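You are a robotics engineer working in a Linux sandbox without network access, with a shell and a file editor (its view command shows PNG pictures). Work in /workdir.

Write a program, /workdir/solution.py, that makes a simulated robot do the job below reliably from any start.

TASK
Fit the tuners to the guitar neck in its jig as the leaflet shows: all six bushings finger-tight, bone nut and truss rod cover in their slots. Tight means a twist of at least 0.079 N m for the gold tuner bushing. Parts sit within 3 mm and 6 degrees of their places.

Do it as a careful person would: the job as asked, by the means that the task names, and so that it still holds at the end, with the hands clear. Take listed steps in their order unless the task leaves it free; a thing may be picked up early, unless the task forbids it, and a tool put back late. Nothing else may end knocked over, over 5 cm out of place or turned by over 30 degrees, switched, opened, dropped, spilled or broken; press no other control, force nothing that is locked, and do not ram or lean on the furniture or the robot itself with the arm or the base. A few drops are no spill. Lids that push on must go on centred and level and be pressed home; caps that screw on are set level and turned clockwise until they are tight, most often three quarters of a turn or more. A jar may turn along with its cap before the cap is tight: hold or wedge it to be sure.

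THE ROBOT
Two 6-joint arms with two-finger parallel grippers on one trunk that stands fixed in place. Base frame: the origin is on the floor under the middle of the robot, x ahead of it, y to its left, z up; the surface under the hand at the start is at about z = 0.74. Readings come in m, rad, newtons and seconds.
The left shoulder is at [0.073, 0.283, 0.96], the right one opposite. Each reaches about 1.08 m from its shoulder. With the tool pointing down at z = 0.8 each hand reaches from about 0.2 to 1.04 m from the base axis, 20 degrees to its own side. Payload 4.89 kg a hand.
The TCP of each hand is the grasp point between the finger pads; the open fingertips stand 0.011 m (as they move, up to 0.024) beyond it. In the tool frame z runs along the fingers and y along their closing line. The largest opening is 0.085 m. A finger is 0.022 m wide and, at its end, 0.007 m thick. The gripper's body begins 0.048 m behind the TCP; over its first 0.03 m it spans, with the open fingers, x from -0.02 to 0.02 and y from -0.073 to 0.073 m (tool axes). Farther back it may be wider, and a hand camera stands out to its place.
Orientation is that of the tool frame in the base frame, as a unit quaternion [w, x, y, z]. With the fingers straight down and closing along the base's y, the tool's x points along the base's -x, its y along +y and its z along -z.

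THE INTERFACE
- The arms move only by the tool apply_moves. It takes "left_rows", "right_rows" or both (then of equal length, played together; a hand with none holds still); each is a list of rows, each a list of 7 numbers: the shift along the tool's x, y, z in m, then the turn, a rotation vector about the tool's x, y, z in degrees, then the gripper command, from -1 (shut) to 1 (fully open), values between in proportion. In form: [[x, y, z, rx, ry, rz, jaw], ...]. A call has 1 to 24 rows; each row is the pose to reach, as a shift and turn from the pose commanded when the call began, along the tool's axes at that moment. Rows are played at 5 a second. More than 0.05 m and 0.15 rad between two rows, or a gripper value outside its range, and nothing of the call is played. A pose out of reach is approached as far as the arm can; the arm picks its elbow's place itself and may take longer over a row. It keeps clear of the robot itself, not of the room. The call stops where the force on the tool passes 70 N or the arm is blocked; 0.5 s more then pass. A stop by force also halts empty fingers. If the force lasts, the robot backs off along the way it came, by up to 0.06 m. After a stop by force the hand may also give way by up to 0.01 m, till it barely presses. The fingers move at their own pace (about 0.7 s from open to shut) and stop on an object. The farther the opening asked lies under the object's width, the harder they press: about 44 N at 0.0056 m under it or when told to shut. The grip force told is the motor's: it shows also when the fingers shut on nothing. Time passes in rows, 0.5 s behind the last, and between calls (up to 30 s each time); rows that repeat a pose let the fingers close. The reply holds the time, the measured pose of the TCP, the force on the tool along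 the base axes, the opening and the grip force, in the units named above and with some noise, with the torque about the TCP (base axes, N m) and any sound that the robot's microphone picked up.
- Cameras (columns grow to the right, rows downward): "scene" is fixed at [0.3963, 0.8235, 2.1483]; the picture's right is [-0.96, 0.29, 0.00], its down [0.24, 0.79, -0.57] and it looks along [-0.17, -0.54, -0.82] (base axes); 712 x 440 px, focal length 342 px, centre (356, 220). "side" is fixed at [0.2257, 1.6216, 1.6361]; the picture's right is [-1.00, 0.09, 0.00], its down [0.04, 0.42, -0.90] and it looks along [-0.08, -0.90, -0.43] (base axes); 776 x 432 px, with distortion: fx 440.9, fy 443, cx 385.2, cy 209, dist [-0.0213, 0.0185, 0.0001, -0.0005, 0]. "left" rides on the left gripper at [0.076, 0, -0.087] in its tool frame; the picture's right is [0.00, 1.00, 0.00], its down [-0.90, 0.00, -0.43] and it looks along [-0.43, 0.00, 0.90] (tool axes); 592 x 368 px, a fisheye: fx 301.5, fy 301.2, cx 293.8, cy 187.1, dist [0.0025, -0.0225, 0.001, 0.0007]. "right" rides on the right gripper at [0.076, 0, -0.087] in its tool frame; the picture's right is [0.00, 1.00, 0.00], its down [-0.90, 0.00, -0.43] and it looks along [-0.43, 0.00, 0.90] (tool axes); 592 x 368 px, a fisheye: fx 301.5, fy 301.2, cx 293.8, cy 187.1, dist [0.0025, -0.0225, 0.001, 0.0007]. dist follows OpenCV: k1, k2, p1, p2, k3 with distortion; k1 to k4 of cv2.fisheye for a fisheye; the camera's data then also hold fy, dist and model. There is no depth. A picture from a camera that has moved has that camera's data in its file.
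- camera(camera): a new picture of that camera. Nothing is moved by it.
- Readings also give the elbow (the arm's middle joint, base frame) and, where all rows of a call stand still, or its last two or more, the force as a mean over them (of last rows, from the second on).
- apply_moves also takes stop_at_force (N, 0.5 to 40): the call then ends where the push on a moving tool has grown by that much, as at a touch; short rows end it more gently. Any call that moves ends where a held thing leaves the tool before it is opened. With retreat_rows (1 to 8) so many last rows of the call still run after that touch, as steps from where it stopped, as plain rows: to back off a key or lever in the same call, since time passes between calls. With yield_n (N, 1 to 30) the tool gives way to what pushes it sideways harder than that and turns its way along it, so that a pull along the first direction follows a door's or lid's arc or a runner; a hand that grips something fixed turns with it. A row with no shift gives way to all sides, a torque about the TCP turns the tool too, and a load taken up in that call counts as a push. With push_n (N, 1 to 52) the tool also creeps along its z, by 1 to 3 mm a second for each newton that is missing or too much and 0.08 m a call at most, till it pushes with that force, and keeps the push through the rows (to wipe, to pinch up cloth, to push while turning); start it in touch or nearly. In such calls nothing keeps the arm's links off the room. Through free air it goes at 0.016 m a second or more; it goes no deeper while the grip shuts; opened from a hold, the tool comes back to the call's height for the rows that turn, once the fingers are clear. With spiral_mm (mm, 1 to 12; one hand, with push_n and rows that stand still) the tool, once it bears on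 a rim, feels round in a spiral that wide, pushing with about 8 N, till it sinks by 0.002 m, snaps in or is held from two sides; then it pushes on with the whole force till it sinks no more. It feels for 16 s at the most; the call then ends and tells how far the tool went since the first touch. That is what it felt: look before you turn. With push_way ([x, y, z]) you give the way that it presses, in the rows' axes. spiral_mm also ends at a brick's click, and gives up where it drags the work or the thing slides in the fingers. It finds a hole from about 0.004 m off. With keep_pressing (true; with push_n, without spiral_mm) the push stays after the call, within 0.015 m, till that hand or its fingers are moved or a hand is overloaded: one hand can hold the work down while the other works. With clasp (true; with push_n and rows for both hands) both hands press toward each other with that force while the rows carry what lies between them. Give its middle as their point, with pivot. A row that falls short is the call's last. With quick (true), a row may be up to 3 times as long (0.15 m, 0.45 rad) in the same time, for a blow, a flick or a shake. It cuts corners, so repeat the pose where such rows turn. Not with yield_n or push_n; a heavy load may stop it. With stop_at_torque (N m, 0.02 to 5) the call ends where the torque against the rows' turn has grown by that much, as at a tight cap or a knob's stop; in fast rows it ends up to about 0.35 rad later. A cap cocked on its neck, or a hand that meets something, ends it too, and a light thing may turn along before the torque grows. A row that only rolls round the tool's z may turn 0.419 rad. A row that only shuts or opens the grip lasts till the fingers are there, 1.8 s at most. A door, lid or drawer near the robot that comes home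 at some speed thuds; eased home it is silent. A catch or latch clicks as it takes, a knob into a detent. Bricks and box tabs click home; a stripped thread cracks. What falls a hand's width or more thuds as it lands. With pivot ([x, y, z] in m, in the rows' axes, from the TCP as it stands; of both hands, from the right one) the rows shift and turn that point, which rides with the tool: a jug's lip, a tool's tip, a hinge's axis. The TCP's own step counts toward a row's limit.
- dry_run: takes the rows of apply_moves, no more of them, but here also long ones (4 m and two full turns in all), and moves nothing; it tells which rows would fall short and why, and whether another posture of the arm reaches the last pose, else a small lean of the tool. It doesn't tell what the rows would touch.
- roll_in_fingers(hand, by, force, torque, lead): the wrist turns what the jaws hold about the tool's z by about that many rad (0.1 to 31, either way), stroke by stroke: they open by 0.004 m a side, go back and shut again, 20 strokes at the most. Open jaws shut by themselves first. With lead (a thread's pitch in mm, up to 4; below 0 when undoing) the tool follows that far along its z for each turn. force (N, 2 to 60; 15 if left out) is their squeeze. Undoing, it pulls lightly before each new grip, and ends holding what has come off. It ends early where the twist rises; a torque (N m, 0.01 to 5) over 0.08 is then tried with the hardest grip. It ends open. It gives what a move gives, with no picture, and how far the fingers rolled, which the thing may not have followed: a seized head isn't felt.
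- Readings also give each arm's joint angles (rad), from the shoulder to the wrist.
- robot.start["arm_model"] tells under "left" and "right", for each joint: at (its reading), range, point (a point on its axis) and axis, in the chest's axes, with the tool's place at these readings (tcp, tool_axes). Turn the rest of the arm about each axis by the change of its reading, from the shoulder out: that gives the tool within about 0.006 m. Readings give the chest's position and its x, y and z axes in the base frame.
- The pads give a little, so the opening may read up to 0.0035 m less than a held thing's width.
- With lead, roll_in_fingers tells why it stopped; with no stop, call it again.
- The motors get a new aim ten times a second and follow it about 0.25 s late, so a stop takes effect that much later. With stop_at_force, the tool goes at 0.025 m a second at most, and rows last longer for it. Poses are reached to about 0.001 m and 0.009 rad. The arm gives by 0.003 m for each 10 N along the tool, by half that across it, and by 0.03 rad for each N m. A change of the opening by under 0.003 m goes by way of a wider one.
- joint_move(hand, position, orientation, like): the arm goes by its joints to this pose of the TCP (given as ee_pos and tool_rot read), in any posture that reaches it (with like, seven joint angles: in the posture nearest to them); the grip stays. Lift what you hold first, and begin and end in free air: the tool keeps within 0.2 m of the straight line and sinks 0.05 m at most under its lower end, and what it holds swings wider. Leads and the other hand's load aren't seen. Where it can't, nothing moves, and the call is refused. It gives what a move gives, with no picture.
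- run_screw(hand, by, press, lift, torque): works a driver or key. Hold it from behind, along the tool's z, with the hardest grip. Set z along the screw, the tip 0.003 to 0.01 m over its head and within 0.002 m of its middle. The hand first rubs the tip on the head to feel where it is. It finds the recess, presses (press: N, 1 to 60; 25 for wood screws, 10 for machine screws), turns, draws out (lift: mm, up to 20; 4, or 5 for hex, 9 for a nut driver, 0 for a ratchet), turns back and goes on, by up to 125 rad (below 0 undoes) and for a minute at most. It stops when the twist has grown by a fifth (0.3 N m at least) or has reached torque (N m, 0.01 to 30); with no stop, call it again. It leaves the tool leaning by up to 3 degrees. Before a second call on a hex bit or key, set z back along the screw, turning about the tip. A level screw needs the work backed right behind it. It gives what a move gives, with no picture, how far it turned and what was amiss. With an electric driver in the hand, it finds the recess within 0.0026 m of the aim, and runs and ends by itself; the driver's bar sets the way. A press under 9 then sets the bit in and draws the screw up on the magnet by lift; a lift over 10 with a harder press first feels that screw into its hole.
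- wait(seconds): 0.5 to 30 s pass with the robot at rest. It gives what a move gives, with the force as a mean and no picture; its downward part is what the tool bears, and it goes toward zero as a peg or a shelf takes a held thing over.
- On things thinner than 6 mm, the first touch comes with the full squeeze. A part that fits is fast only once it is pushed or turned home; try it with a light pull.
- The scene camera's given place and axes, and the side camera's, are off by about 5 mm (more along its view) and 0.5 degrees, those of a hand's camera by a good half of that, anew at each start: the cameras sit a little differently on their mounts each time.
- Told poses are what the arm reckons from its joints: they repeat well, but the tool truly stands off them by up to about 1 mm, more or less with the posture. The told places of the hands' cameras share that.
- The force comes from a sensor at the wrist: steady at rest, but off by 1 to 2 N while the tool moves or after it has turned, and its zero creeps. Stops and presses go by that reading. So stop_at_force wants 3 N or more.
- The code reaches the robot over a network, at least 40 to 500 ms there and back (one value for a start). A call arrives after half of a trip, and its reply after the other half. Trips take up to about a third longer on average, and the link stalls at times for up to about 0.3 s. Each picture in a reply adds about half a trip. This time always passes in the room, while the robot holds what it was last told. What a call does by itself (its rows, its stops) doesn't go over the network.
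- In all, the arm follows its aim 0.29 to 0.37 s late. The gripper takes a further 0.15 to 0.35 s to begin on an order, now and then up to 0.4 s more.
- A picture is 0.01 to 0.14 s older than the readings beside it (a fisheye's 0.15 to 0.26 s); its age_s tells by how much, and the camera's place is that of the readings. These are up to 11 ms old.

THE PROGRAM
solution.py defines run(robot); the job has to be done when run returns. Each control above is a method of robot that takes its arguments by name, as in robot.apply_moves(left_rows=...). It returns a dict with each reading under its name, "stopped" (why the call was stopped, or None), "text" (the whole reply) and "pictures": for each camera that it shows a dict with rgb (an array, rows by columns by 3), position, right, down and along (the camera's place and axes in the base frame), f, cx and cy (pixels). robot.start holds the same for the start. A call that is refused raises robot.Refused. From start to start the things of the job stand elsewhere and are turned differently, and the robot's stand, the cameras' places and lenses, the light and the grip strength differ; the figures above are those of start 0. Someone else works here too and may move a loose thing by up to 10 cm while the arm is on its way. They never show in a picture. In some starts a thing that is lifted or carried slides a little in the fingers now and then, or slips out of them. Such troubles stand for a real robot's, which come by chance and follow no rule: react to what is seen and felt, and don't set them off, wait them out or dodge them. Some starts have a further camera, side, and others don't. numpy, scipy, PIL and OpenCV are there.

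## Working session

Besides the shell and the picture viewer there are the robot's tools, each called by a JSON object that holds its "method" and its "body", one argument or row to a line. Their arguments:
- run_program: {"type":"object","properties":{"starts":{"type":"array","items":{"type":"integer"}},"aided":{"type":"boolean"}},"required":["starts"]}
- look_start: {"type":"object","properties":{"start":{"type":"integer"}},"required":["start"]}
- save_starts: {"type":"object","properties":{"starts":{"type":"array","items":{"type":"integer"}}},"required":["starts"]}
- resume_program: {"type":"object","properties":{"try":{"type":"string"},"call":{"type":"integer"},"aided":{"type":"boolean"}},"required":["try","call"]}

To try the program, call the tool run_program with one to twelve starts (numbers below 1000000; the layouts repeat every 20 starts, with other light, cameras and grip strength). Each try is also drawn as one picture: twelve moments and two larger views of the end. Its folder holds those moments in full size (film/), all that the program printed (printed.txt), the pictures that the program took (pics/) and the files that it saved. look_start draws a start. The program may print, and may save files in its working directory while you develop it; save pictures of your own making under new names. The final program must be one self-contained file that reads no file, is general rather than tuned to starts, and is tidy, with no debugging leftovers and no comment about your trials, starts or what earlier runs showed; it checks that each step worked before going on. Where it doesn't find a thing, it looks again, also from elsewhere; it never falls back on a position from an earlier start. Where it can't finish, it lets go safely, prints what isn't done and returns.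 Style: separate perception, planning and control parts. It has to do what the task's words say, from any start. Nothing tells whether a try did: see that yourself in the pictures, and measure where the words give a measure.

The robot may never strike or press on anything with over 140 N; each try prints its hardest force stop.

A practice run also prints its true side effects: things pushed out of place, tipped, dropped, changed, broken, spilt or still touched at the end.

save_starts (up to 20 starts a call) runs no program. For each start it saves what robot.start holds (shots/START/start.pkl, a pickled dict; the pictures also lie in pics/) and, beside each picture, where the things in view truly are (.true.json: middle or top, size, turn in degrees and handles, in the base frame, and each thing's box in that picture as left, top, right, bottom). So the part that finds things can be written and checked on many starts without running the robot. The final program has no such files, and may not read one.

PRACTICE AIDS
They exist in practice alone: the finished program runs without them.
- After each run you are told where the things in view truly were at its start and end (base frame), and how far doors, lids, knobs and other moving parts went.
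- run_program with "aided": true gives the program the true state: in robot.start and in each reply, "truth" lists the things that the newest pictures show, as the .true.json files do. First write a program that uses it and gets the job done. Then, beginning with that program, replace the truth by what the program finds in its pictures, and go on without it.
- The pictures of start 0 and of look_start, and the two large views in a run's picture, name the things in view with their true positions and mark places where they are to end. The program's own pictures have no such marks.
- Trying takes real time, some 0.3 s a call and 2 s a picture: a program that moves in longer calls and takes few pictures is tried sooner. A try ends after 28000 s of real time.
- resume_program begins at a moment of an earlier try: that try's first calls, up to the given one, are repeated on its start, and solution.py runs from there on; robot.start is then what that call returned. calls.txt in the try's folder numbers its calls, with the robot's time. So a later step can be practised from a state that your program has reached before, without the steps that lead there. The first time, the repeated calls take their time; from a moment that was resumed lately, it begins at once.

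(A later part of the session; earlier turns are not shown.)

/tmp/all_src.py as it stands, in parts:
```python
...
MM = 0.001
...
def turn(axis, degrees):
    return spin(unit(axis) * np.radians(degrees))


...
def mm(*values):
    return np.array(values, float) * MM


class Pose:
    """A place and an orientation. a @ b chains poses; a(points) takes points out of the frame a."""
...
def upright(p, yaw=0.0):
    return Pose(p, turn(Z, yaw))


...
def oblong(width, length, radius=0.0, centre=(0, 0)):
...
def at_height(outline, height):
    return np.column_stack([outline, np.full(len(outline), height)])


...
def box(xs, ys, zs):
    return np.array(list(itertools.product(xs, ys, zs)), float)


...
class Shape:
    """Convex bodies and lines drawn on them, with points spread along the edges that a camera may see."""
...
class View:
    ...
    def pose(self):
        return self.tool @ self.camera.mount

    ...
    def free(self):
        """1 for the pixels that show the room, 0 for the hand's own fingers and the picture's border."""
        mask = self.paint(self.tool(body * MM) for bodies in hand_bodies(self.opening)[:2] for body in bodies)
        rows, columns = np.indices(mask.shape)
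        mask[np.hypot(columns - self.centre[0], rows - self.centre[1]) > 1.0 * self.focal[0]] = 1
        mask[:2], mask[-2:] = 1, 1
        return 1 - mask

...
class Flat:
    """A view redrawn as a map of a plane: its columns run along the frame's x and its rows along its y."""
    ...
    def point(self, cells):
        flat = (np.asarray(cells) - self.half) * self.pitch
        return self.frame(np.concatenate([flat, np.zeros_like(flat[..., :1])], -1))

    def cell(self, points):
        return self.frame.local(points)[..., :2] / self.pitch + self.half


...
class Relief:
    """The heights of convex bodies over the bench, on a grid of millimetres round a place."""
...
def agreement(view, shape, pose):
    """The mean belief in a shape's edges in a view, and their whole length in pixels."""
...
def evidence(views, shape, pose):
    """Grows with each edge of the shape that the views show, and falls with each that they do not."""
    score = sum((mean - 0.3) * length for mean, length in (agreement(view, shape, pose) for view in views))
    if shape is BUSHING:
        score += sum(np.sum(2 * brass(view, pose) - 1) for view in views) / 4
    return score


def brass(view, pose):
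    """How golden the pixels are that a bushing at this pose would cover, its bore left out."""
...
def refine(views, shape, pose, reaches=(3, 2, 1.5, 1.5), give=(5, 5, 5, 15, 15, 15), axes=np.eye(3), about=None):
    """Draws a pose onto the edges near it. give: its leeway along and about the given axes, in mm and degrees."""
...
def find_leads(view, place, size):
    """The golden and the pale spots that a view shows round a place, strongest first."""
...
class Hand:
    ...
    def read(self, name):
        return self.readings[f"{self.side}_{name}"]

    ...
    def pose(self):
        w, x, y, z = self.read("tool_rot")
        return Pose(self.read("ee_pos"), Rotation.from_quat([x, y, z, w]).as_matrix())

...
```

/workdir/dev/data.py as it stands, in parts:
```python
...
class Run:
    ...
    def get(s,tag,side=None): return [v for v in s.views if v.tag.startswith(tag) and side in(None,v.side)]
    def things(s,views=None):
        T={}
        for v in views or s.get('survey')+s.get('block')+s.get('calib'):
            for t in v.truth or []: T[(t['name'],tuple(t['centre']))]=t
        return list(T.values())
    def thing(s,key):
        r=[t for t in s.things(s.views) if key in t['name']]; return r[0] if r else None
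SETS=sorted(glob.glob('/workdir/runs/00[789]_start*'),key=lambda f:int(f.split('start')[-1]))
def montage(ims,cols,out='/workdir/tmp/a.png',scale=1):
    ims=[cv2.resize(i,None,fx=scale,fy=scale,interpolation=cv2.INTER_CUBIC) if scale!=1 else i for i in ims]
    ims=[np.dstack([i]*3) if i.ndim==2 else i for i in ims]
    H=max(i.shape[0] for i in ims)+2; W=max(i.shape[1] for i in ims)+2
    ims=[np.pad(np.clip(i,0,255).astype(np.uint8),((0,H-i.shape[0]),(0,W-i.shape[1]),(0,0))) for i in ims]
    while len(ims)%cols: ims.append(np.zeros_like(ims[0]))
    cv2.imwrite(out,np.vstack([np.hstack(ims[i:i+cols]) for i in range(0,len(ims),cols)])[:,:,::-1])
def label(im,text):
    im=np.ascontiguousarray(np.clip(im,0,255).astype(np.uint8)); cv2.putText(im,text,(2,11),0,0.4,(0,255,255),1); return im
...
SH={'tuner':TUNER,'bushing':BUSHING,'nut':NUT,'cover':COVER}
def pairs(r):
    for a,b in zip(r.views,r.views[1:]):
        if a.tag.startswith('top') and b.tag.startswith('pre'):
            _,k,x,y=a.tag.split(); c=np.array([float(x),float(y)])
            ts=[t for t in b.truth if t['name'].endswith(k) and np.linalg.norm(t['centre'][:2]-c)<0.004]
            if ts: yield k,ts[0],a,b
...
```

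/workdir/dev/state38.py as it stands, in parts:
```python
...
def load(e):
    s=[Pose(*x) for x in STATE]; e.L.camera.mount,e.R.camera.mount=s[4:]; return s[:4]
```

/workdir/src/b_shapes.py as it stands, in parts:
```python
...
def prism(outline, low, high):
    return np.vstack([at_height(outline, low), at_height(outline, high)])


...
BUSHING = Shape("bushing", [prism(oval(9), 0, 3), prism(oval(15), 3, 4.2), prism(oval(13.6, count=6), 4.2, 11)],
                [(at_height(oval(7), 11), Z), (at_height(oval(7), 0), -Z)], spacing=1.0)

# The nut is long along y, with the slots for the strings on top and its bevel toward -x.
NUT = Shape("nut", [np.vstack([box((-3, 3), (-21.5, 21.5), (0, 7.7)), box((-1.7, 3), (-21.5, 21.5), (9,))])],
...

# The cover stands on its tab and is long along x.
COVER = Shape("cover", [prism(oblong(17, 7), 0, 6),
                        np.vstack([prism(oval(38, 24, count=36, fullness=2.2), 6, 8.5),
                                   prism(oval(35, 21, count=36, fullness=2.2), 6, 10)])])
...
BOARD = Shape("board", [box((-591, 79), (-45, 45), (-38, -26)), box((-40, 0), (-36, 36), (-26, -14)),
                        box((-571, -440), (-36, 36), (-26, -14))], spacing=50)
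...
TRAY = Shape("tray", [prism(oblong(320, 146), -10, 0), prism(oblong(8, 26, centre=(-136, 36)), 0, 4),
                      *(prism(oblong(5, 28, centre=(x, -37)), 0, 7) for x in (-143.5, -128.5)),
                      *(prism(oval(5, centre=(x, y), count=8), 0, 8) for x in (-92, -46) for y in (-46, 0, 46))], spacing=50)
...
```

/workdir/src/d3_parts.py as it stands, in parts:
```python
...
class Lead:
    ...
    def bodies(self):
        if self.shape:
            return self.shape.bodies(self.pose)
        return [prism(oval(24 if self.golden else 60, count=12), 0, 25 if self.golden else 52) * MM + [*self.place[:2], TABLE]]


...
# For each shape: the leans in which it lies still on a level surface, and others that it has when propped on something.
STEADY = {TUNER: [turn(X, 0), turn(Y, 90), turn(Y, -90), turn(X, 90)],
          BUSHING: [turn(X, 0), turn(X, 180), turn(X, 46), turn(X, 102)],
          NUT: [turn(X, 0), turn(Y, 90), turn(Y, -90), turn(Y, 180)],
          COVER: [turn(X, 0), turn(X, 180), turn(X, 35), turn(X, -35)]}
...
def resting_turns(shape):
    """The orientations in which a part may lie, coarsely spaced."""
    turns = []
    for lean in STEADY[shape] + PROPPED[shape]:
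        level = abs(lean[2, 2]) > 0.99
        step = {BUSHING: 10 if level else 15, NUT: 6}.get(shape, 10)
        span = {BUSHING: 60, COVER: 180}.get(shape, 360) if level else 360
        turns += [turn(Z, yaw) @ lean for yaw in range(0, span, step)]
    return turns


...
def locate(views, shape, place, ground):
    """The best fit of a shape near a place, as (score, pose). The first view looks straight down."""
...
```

View /workdir/tmp/a.png

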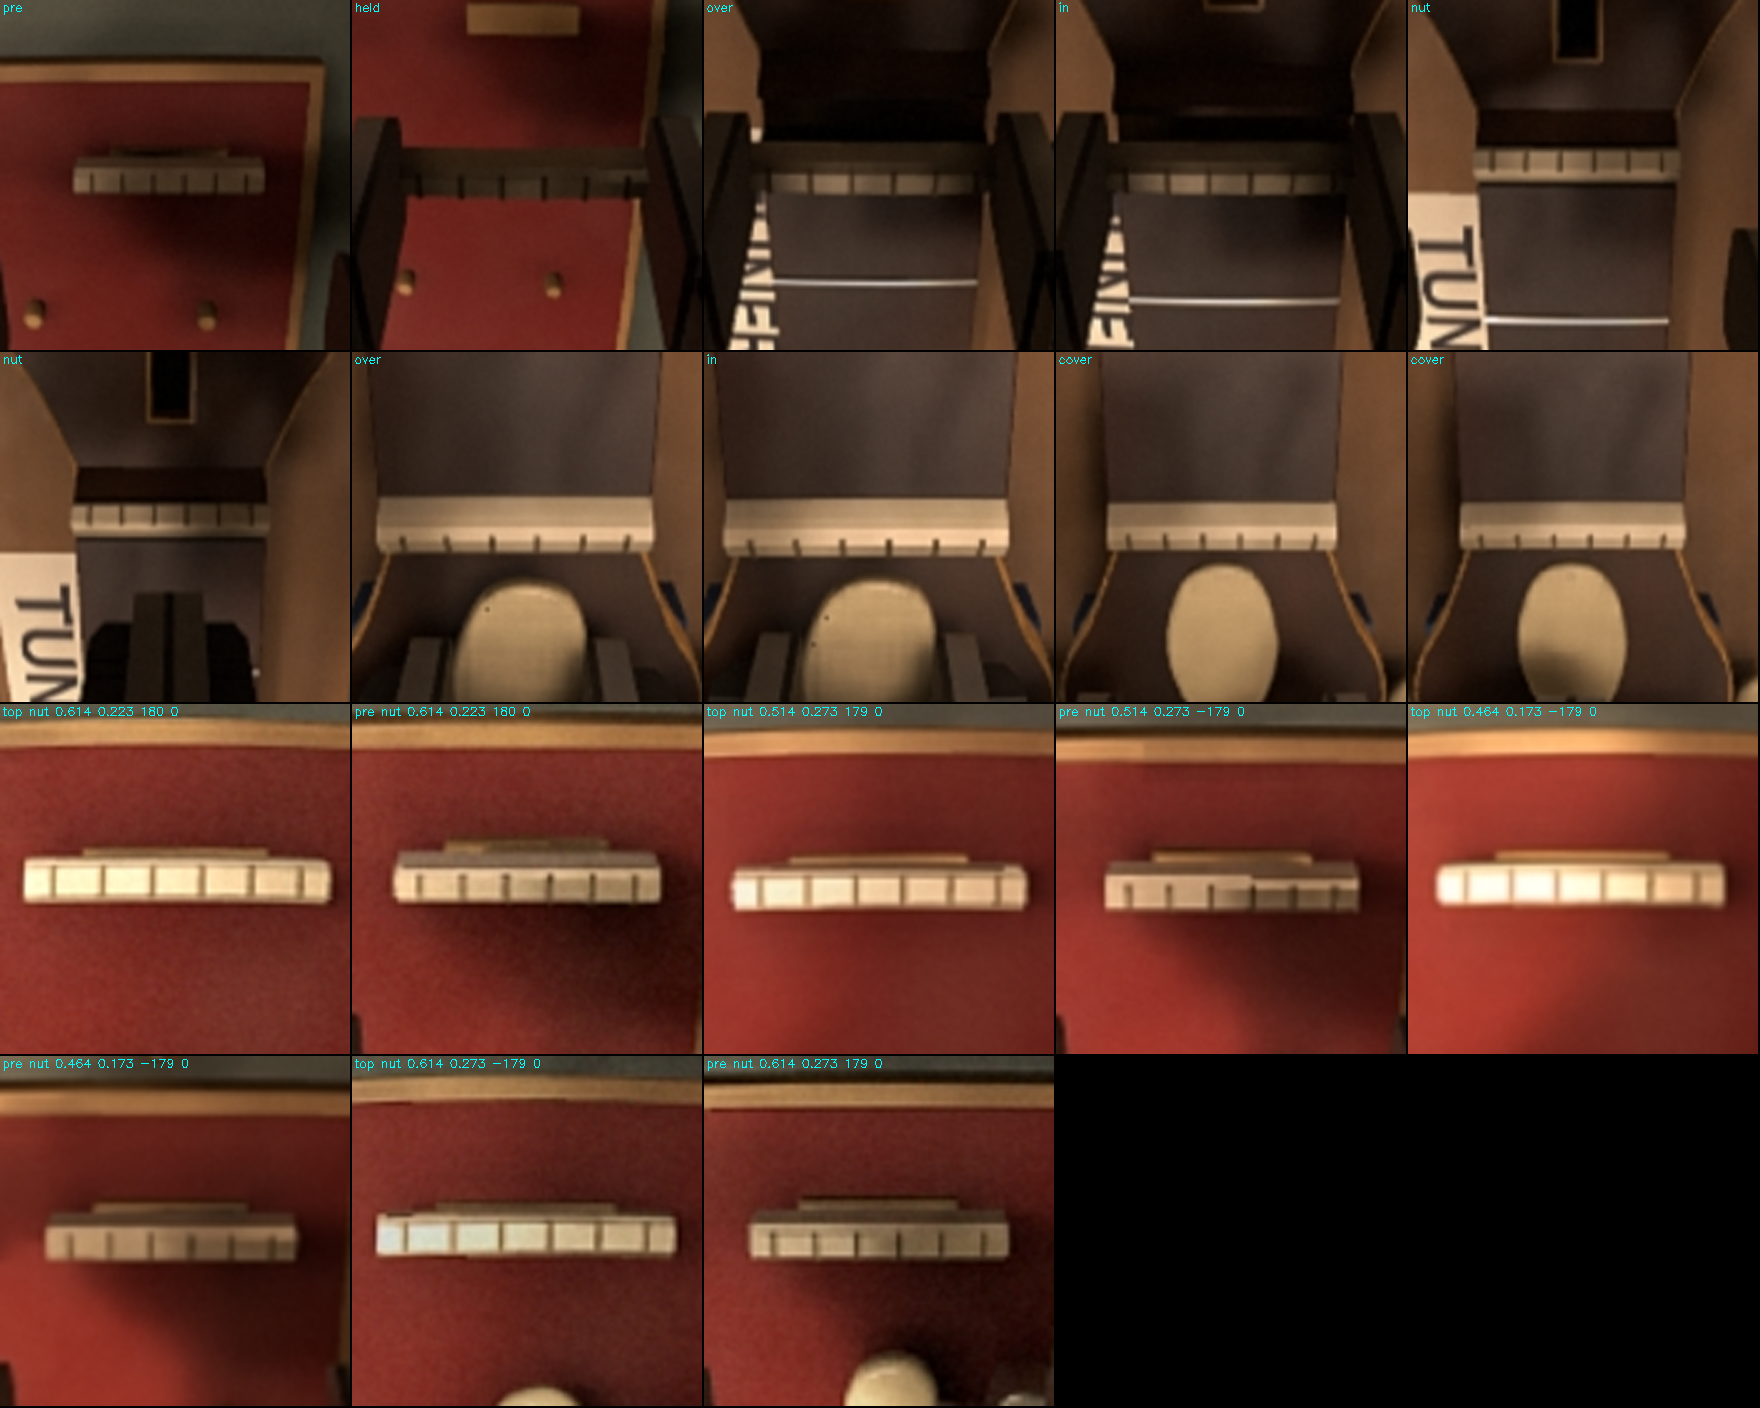

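```bash
cd /workdir; cat > /tmp/n2.py <<'E'
exec(open('/workdir/dev/data.py').read())
def mk(b1,b2,h,sw,H=9):
    body=[np.vstack([box((-3,3),(-21.5,21.5),(0,H-h)),box((-3+b1,3-b2),(-21.5,21.5),(H,))])]
    lines=[(at_height(oblong(6-b1-b2,sw,centre=((b1-b2)/2,y)),H),Z) for y in np.arange(-17.5,18,7)] if sw else []
    return Shape('nut',body,lines)
data=[]
for f in SETS:
    r=Run(f)
    data+=[(t,a,b) for k,t,a,b in pairs(r) if k=='nut']
print(data[0][0])
for name,sh in dict(box=mk(.01,.01,.01,0),both=mk(1.3,1.3,1.3,0),both1=mk(.8,.8,.8,0),plus=mk(.01,1.3,1.3,0),minus=mk(1.3,.01,1.3,0),both2=mk(1.3,1.3,2,0),slots=mk(.8,.8,.8,1.2),slots2=mk(.8,.8,.8,1.6),boxs=mk(.01,.01,.01,1.4),low=mk(.01,.01,.01,1.4,8)).items():
    out=[]
    for t,a,b in data:
        p=upright([*t['centre'][:2],0.754],t['yaw'])
        p=refine([a,b],sh,p,(3,2,1.5,1.5),(3,3,3,.01,.01,5))
        out.append([*(p.p-[*t['centre'][:2],0.754])*1000,p.yaw,*[agreement(v,sh,p)[0] for v in(a,b)],evidence([a,b],sh,p)])
    print(name.ljust(7),np.mean(out,0),np.std(out,0))
E
python /tmp/n2.py
```

```text
{'name': 'slotted bone nut', 'centre': [0.614, 0.223, 0.758], 'size': [0.006, 0.043, 0.009], 'yaw': 0.0, 'tilt': 0, 'foot_top_z': [0.754, 0.763]}
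box     [ -0.195  -0.012  -1.374   0.078   0.682   0.702 269.85 ] [ 0.324  0.309  0.716  0.257  0.042  0.048 27.106]
both    [ -0.171  -0.012   0.207   0.064   0.485   0.57  155.471] [ 0.279  0.311  0.695  0.212  0.024  0.043 20.555]
both1   [ -0.209  -0.009  -0.37    0.015   0.508   0.574 164.95 ] [ 0.308  0.312  0.679  0.249  0.039  0.042 23.409]
plus    [  0.028  -0.011  -0.068   0.066   0.55    0.557 147.245] [ 0.284  0.31   0.669  0.201  0.023  0.044 17.708]
minus   [ -0.431  -0.013  -0.544   0.013   0.501   0.592 142.215] [ 0.292  0.311  0.702  0.23   0.039  0.03  13.557]
both2   [  0.02   -0.006   0.638   0.135   0.5     0.612 146.728] [ 0.249  0.312  0.765  0.191  0.048  0.045 18.555]
slots   [ -0.232  -0.033  -0.258   0.004   0.51    0.541 192.066] [ 0.307  0.309  0.643  0.243  0.042  0.039 32.555]
slots2  [ -0.235  -0.019  -0.237  -0.013   0.515   0.555 202.958] [ 0.306  0.313  0.644  0.242  0.037  0.036 29.606]
boxs    [ -0.217  -0.038  -1.303   0.079   0.63    0.651 307.459] [ 0.326  0.311  0.689  0.252  0.037  0.046 34.455]
low     [ -0.2    -0.041  -0.376   0.08    0.635   0.651 309.064] [ 0.326  0.312  0.697  0.25   0.039  0.05  37.742]
```

```bash
cd /workdir; python - <<'E'
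import re
s=open('src/b_shapes.py').read()
a=s.index('# The nut is long along y'); b=s.index('# The cover stands')
s=s[:a]+'''# The nut is long along y, with the slots for the strings across its top.
NUT = Shape("nut", [prism(oblong(6, 43), 0, 8)], [(at_height(oblong(6, 1.4, centre=(0, y)), 8), Z)
                                                  for y in np.arange(-17.5, 18, 7)])

'''+s[b:]
open('src/b_shapes.py','w').write(s)
s=open('src/d3_parts.py').read()
s=s.replace("turn(Y, -90), turn(X, 90)],","turn(Y, -90), turn(X, -90)],")
s=s.replace("{BUSHING: 60, COVER: 180}.get(shape, 360) if level else 360","{BUSHING: 60, COVER: 180, NUT: 180}.get(shape, 360) if level else 360")
s=s.replace("NUT: [turn(X, 0), turn(Y, 90), turn(Y, -90), turn(Y, 180)]","NUT: [turn(X, 0), turn(Y, 90), turn(Y, -90), turn(Y, 180)]")
open('src/d3_parts.py','w').write(s)
E
cat > /tmp/t3.py <<'E'
exec(open('/workdir/dev/data.py').read())
rng=np.random.default_rng(0)
def truth_ground(r,c):
    t=r.thing('red tuner'); b=r.thing('neck board'); j=r.thing('jig')
    B=TRAY.bodies(upright([*t['centre'][:2],0.75],t['yaw']+90))+BOARD.bodies(upright([*b['centre'][:2],0.778],b['yaw']+180)@Pose(mm(256,0,0)))
    return Relief(B,c,0.15)
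out=[]
for f in SETS[int(sys.argv[1])::2]:
    r=Run(f)
    for k,t,a,b in pairs(r):
        place=np.array(t['centre'])+rng.normal(0,0.002,3); g=truth_ground(r,place); row=[]
        for n,sh in SH.items():
            t0=time.process_time(); sc,p=locate([a,b],sh,place,g); 
            row.append((sc,np.mean([agreement(v,sh,p)[0] for v in(a,b)]) if p else 0,time.process_time()-t0,np.mean([brass(v,p).mean() for v in (a,b)]) if sh is BUSHING and p else 0,p.tilt if p else 0))
        out.append((r.start,k,t['tilt'],row))
pickle.dump(out,open('/tmp/t3_%s.pkl'%sys.argv[1],'wb'))
E
export OMP_NUM_THREADS=1 OPENBLAS_NUM_THREADS=1; time (python /tmp/t3.py 0 & python /tmp/t3.py 1; wait)
python - <<'E'
import pickle,numpy as np
np.set_printoptions(precision=2,suppress=True,linewidth=200)
o=sum([pickle.load(open('/tmp/t3_%d.pkl'%i,'rb')) for i in(0,1)],[])
for k in('tuner','bushing','nut','cover'):
    A=np.array([r[3] for r in o if r[1]==k]); print(k,len(A))
    print(' score min',A[:,:,0].min(0),'max',A[:,:,0].max(0)); print(' agree min',A[:,:,1].min(0),'max',A[:,:,1].max(0)); print(' time',A[:,:,2].mean(0),'brass',A[:,1,3].min(),A[:,1,3].max())
    i=['tuner','bushing','nut','cover'].index(k); print(' wrong',[(r[0],r[2],np.array(r[3])[:,0]) for r in o if r[1]==k and np.argmax(np.array(r[3])[:,0])!=i])
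    if k=='nut': print(A[:,2,4])
E
```

```text
tuner 117
 score min [ 114.43 -208.42  -15.2   -38.32] max [347.62 103.16 161.7   31.93]
 agree min [0.46 0.2  0.25 0.22] max [0.67 0.42 0.61 0.36]
 time [0.61 0.29 0.16 0.18] brass 0.0 0.7187461853027344
 wrong []
bushing 119
 score min [-117.48  146.5   -70.97  -67.05] max [ 60.65 379.54 141.08  19.79]
 agree min [0.1  0.36 0.11 0.16] max [0.37 0.73 0.58 0.35]
 time [0.58 0.31 0.15 0.18] brass 0.5764392614364624 0.940770149230957
 wrong []
nut 20
 score min [  27.91 -154.96  152.59   -5.94] max [ 71.98 -70.9  266.97  21.29]
 agree min [0.35 0.27 0.53 0.29] max [0.4  0.45 0.71 0.34]
 time [0.57 0.29 0.16 0.18] brass 0.0017825139220803976 0.18272538483142853
 wrong []
[ 0.    5.64  5.13  0.   12.67  0.    4.68  5.48  0.    4.87  7.54  5.66  4.91  7.33  4.18  4.38  3.86  4.55  0.    4.03]
cover 20
 score min [ -88.11 -197.18  -50.09  156.02] max [  4.69  43.94 149.62 212.55]
 agree min [0.14 0.12 0.18 0.54] max [0.31 0.33 0.63 0.63]
 time [0.61 0.3  0.16 0.18] brass 0.0 0.6549384593963623
 wrong []
real	2m57.029s
user	5m47.224s
sys	0m1.080s
```

```bash
cd /workdir; cat > /tmp/t4.py <<'E'
exec(open('/workdir/dev/data.py').read())
def frames(r):
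    t=r.thing('red tuner'); b=r.thing('neck board'); j=r.thing('jig')
    return upright([*t['centre'][:2],0.75],t['yaw']+90),upright([*b['centre'][:2],0.778],b['yaw']+180)@Pose(mm(256,0,0)),upright([*j['centre'][:2],0.7735],j['yaw']+180)@Pose(mm(256,0,0))
ims=[]
for f in SETS[int(sys.argv[1]):int(sys.argv[2])]:
    r=Run(f); tray,board,jig=frames(r); vs=r.get('survey')
    parts=[t for t in r.things(vs) if t['name']=='tuner' or any(k in t['name'] for k in('bushing','nut','cover'))]
    fr=Pose([tray.p[0]+0.06,tray.p[1]-0.08,0.75]); size=(0.7,0.8)
    fl=[Flat(v,fr,size,1.25*MM) for v in vs]
    ray=[np.linalg.norm(fl[0].point(np.dstack(np.indices(fl[0].free.shape)[::-1]))-v.pose.p,axis=-1)+9*(~q.free) for v,q in zip(vs,fl)]
    k=np.argmin(ray,0); im=np.take_along_axis(np.array([q.rgb for q in fl]),k[None,...,None],0)[0]*(np.min(ray,0)<5)[...,None]
    im=np.ascontiguousarray((255*(np.clip(im,0,255)/255)**.7).astype(np.uint8))
    for v in vs:
        for l in find_leads(v,fr.p,size):
            if l.strength>0.1: cv2.circle(im,tuple(np.round(fl[0].cell(l.place)).astype(int)),int(l.strength*25),(255,255,0) if l.golden else (0,255,255),1)
    for t in parts: cv2.drawMarker(im,tuple(np.round(fl[0].cell(np.array(t['centre']))).astype(int)),(255,0,255),0,5)
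    ims.append(label(im,str(r.start)))
montage(ims,3)
E
python /tmp/t4.py 0 6
```

```text
(no output)
```

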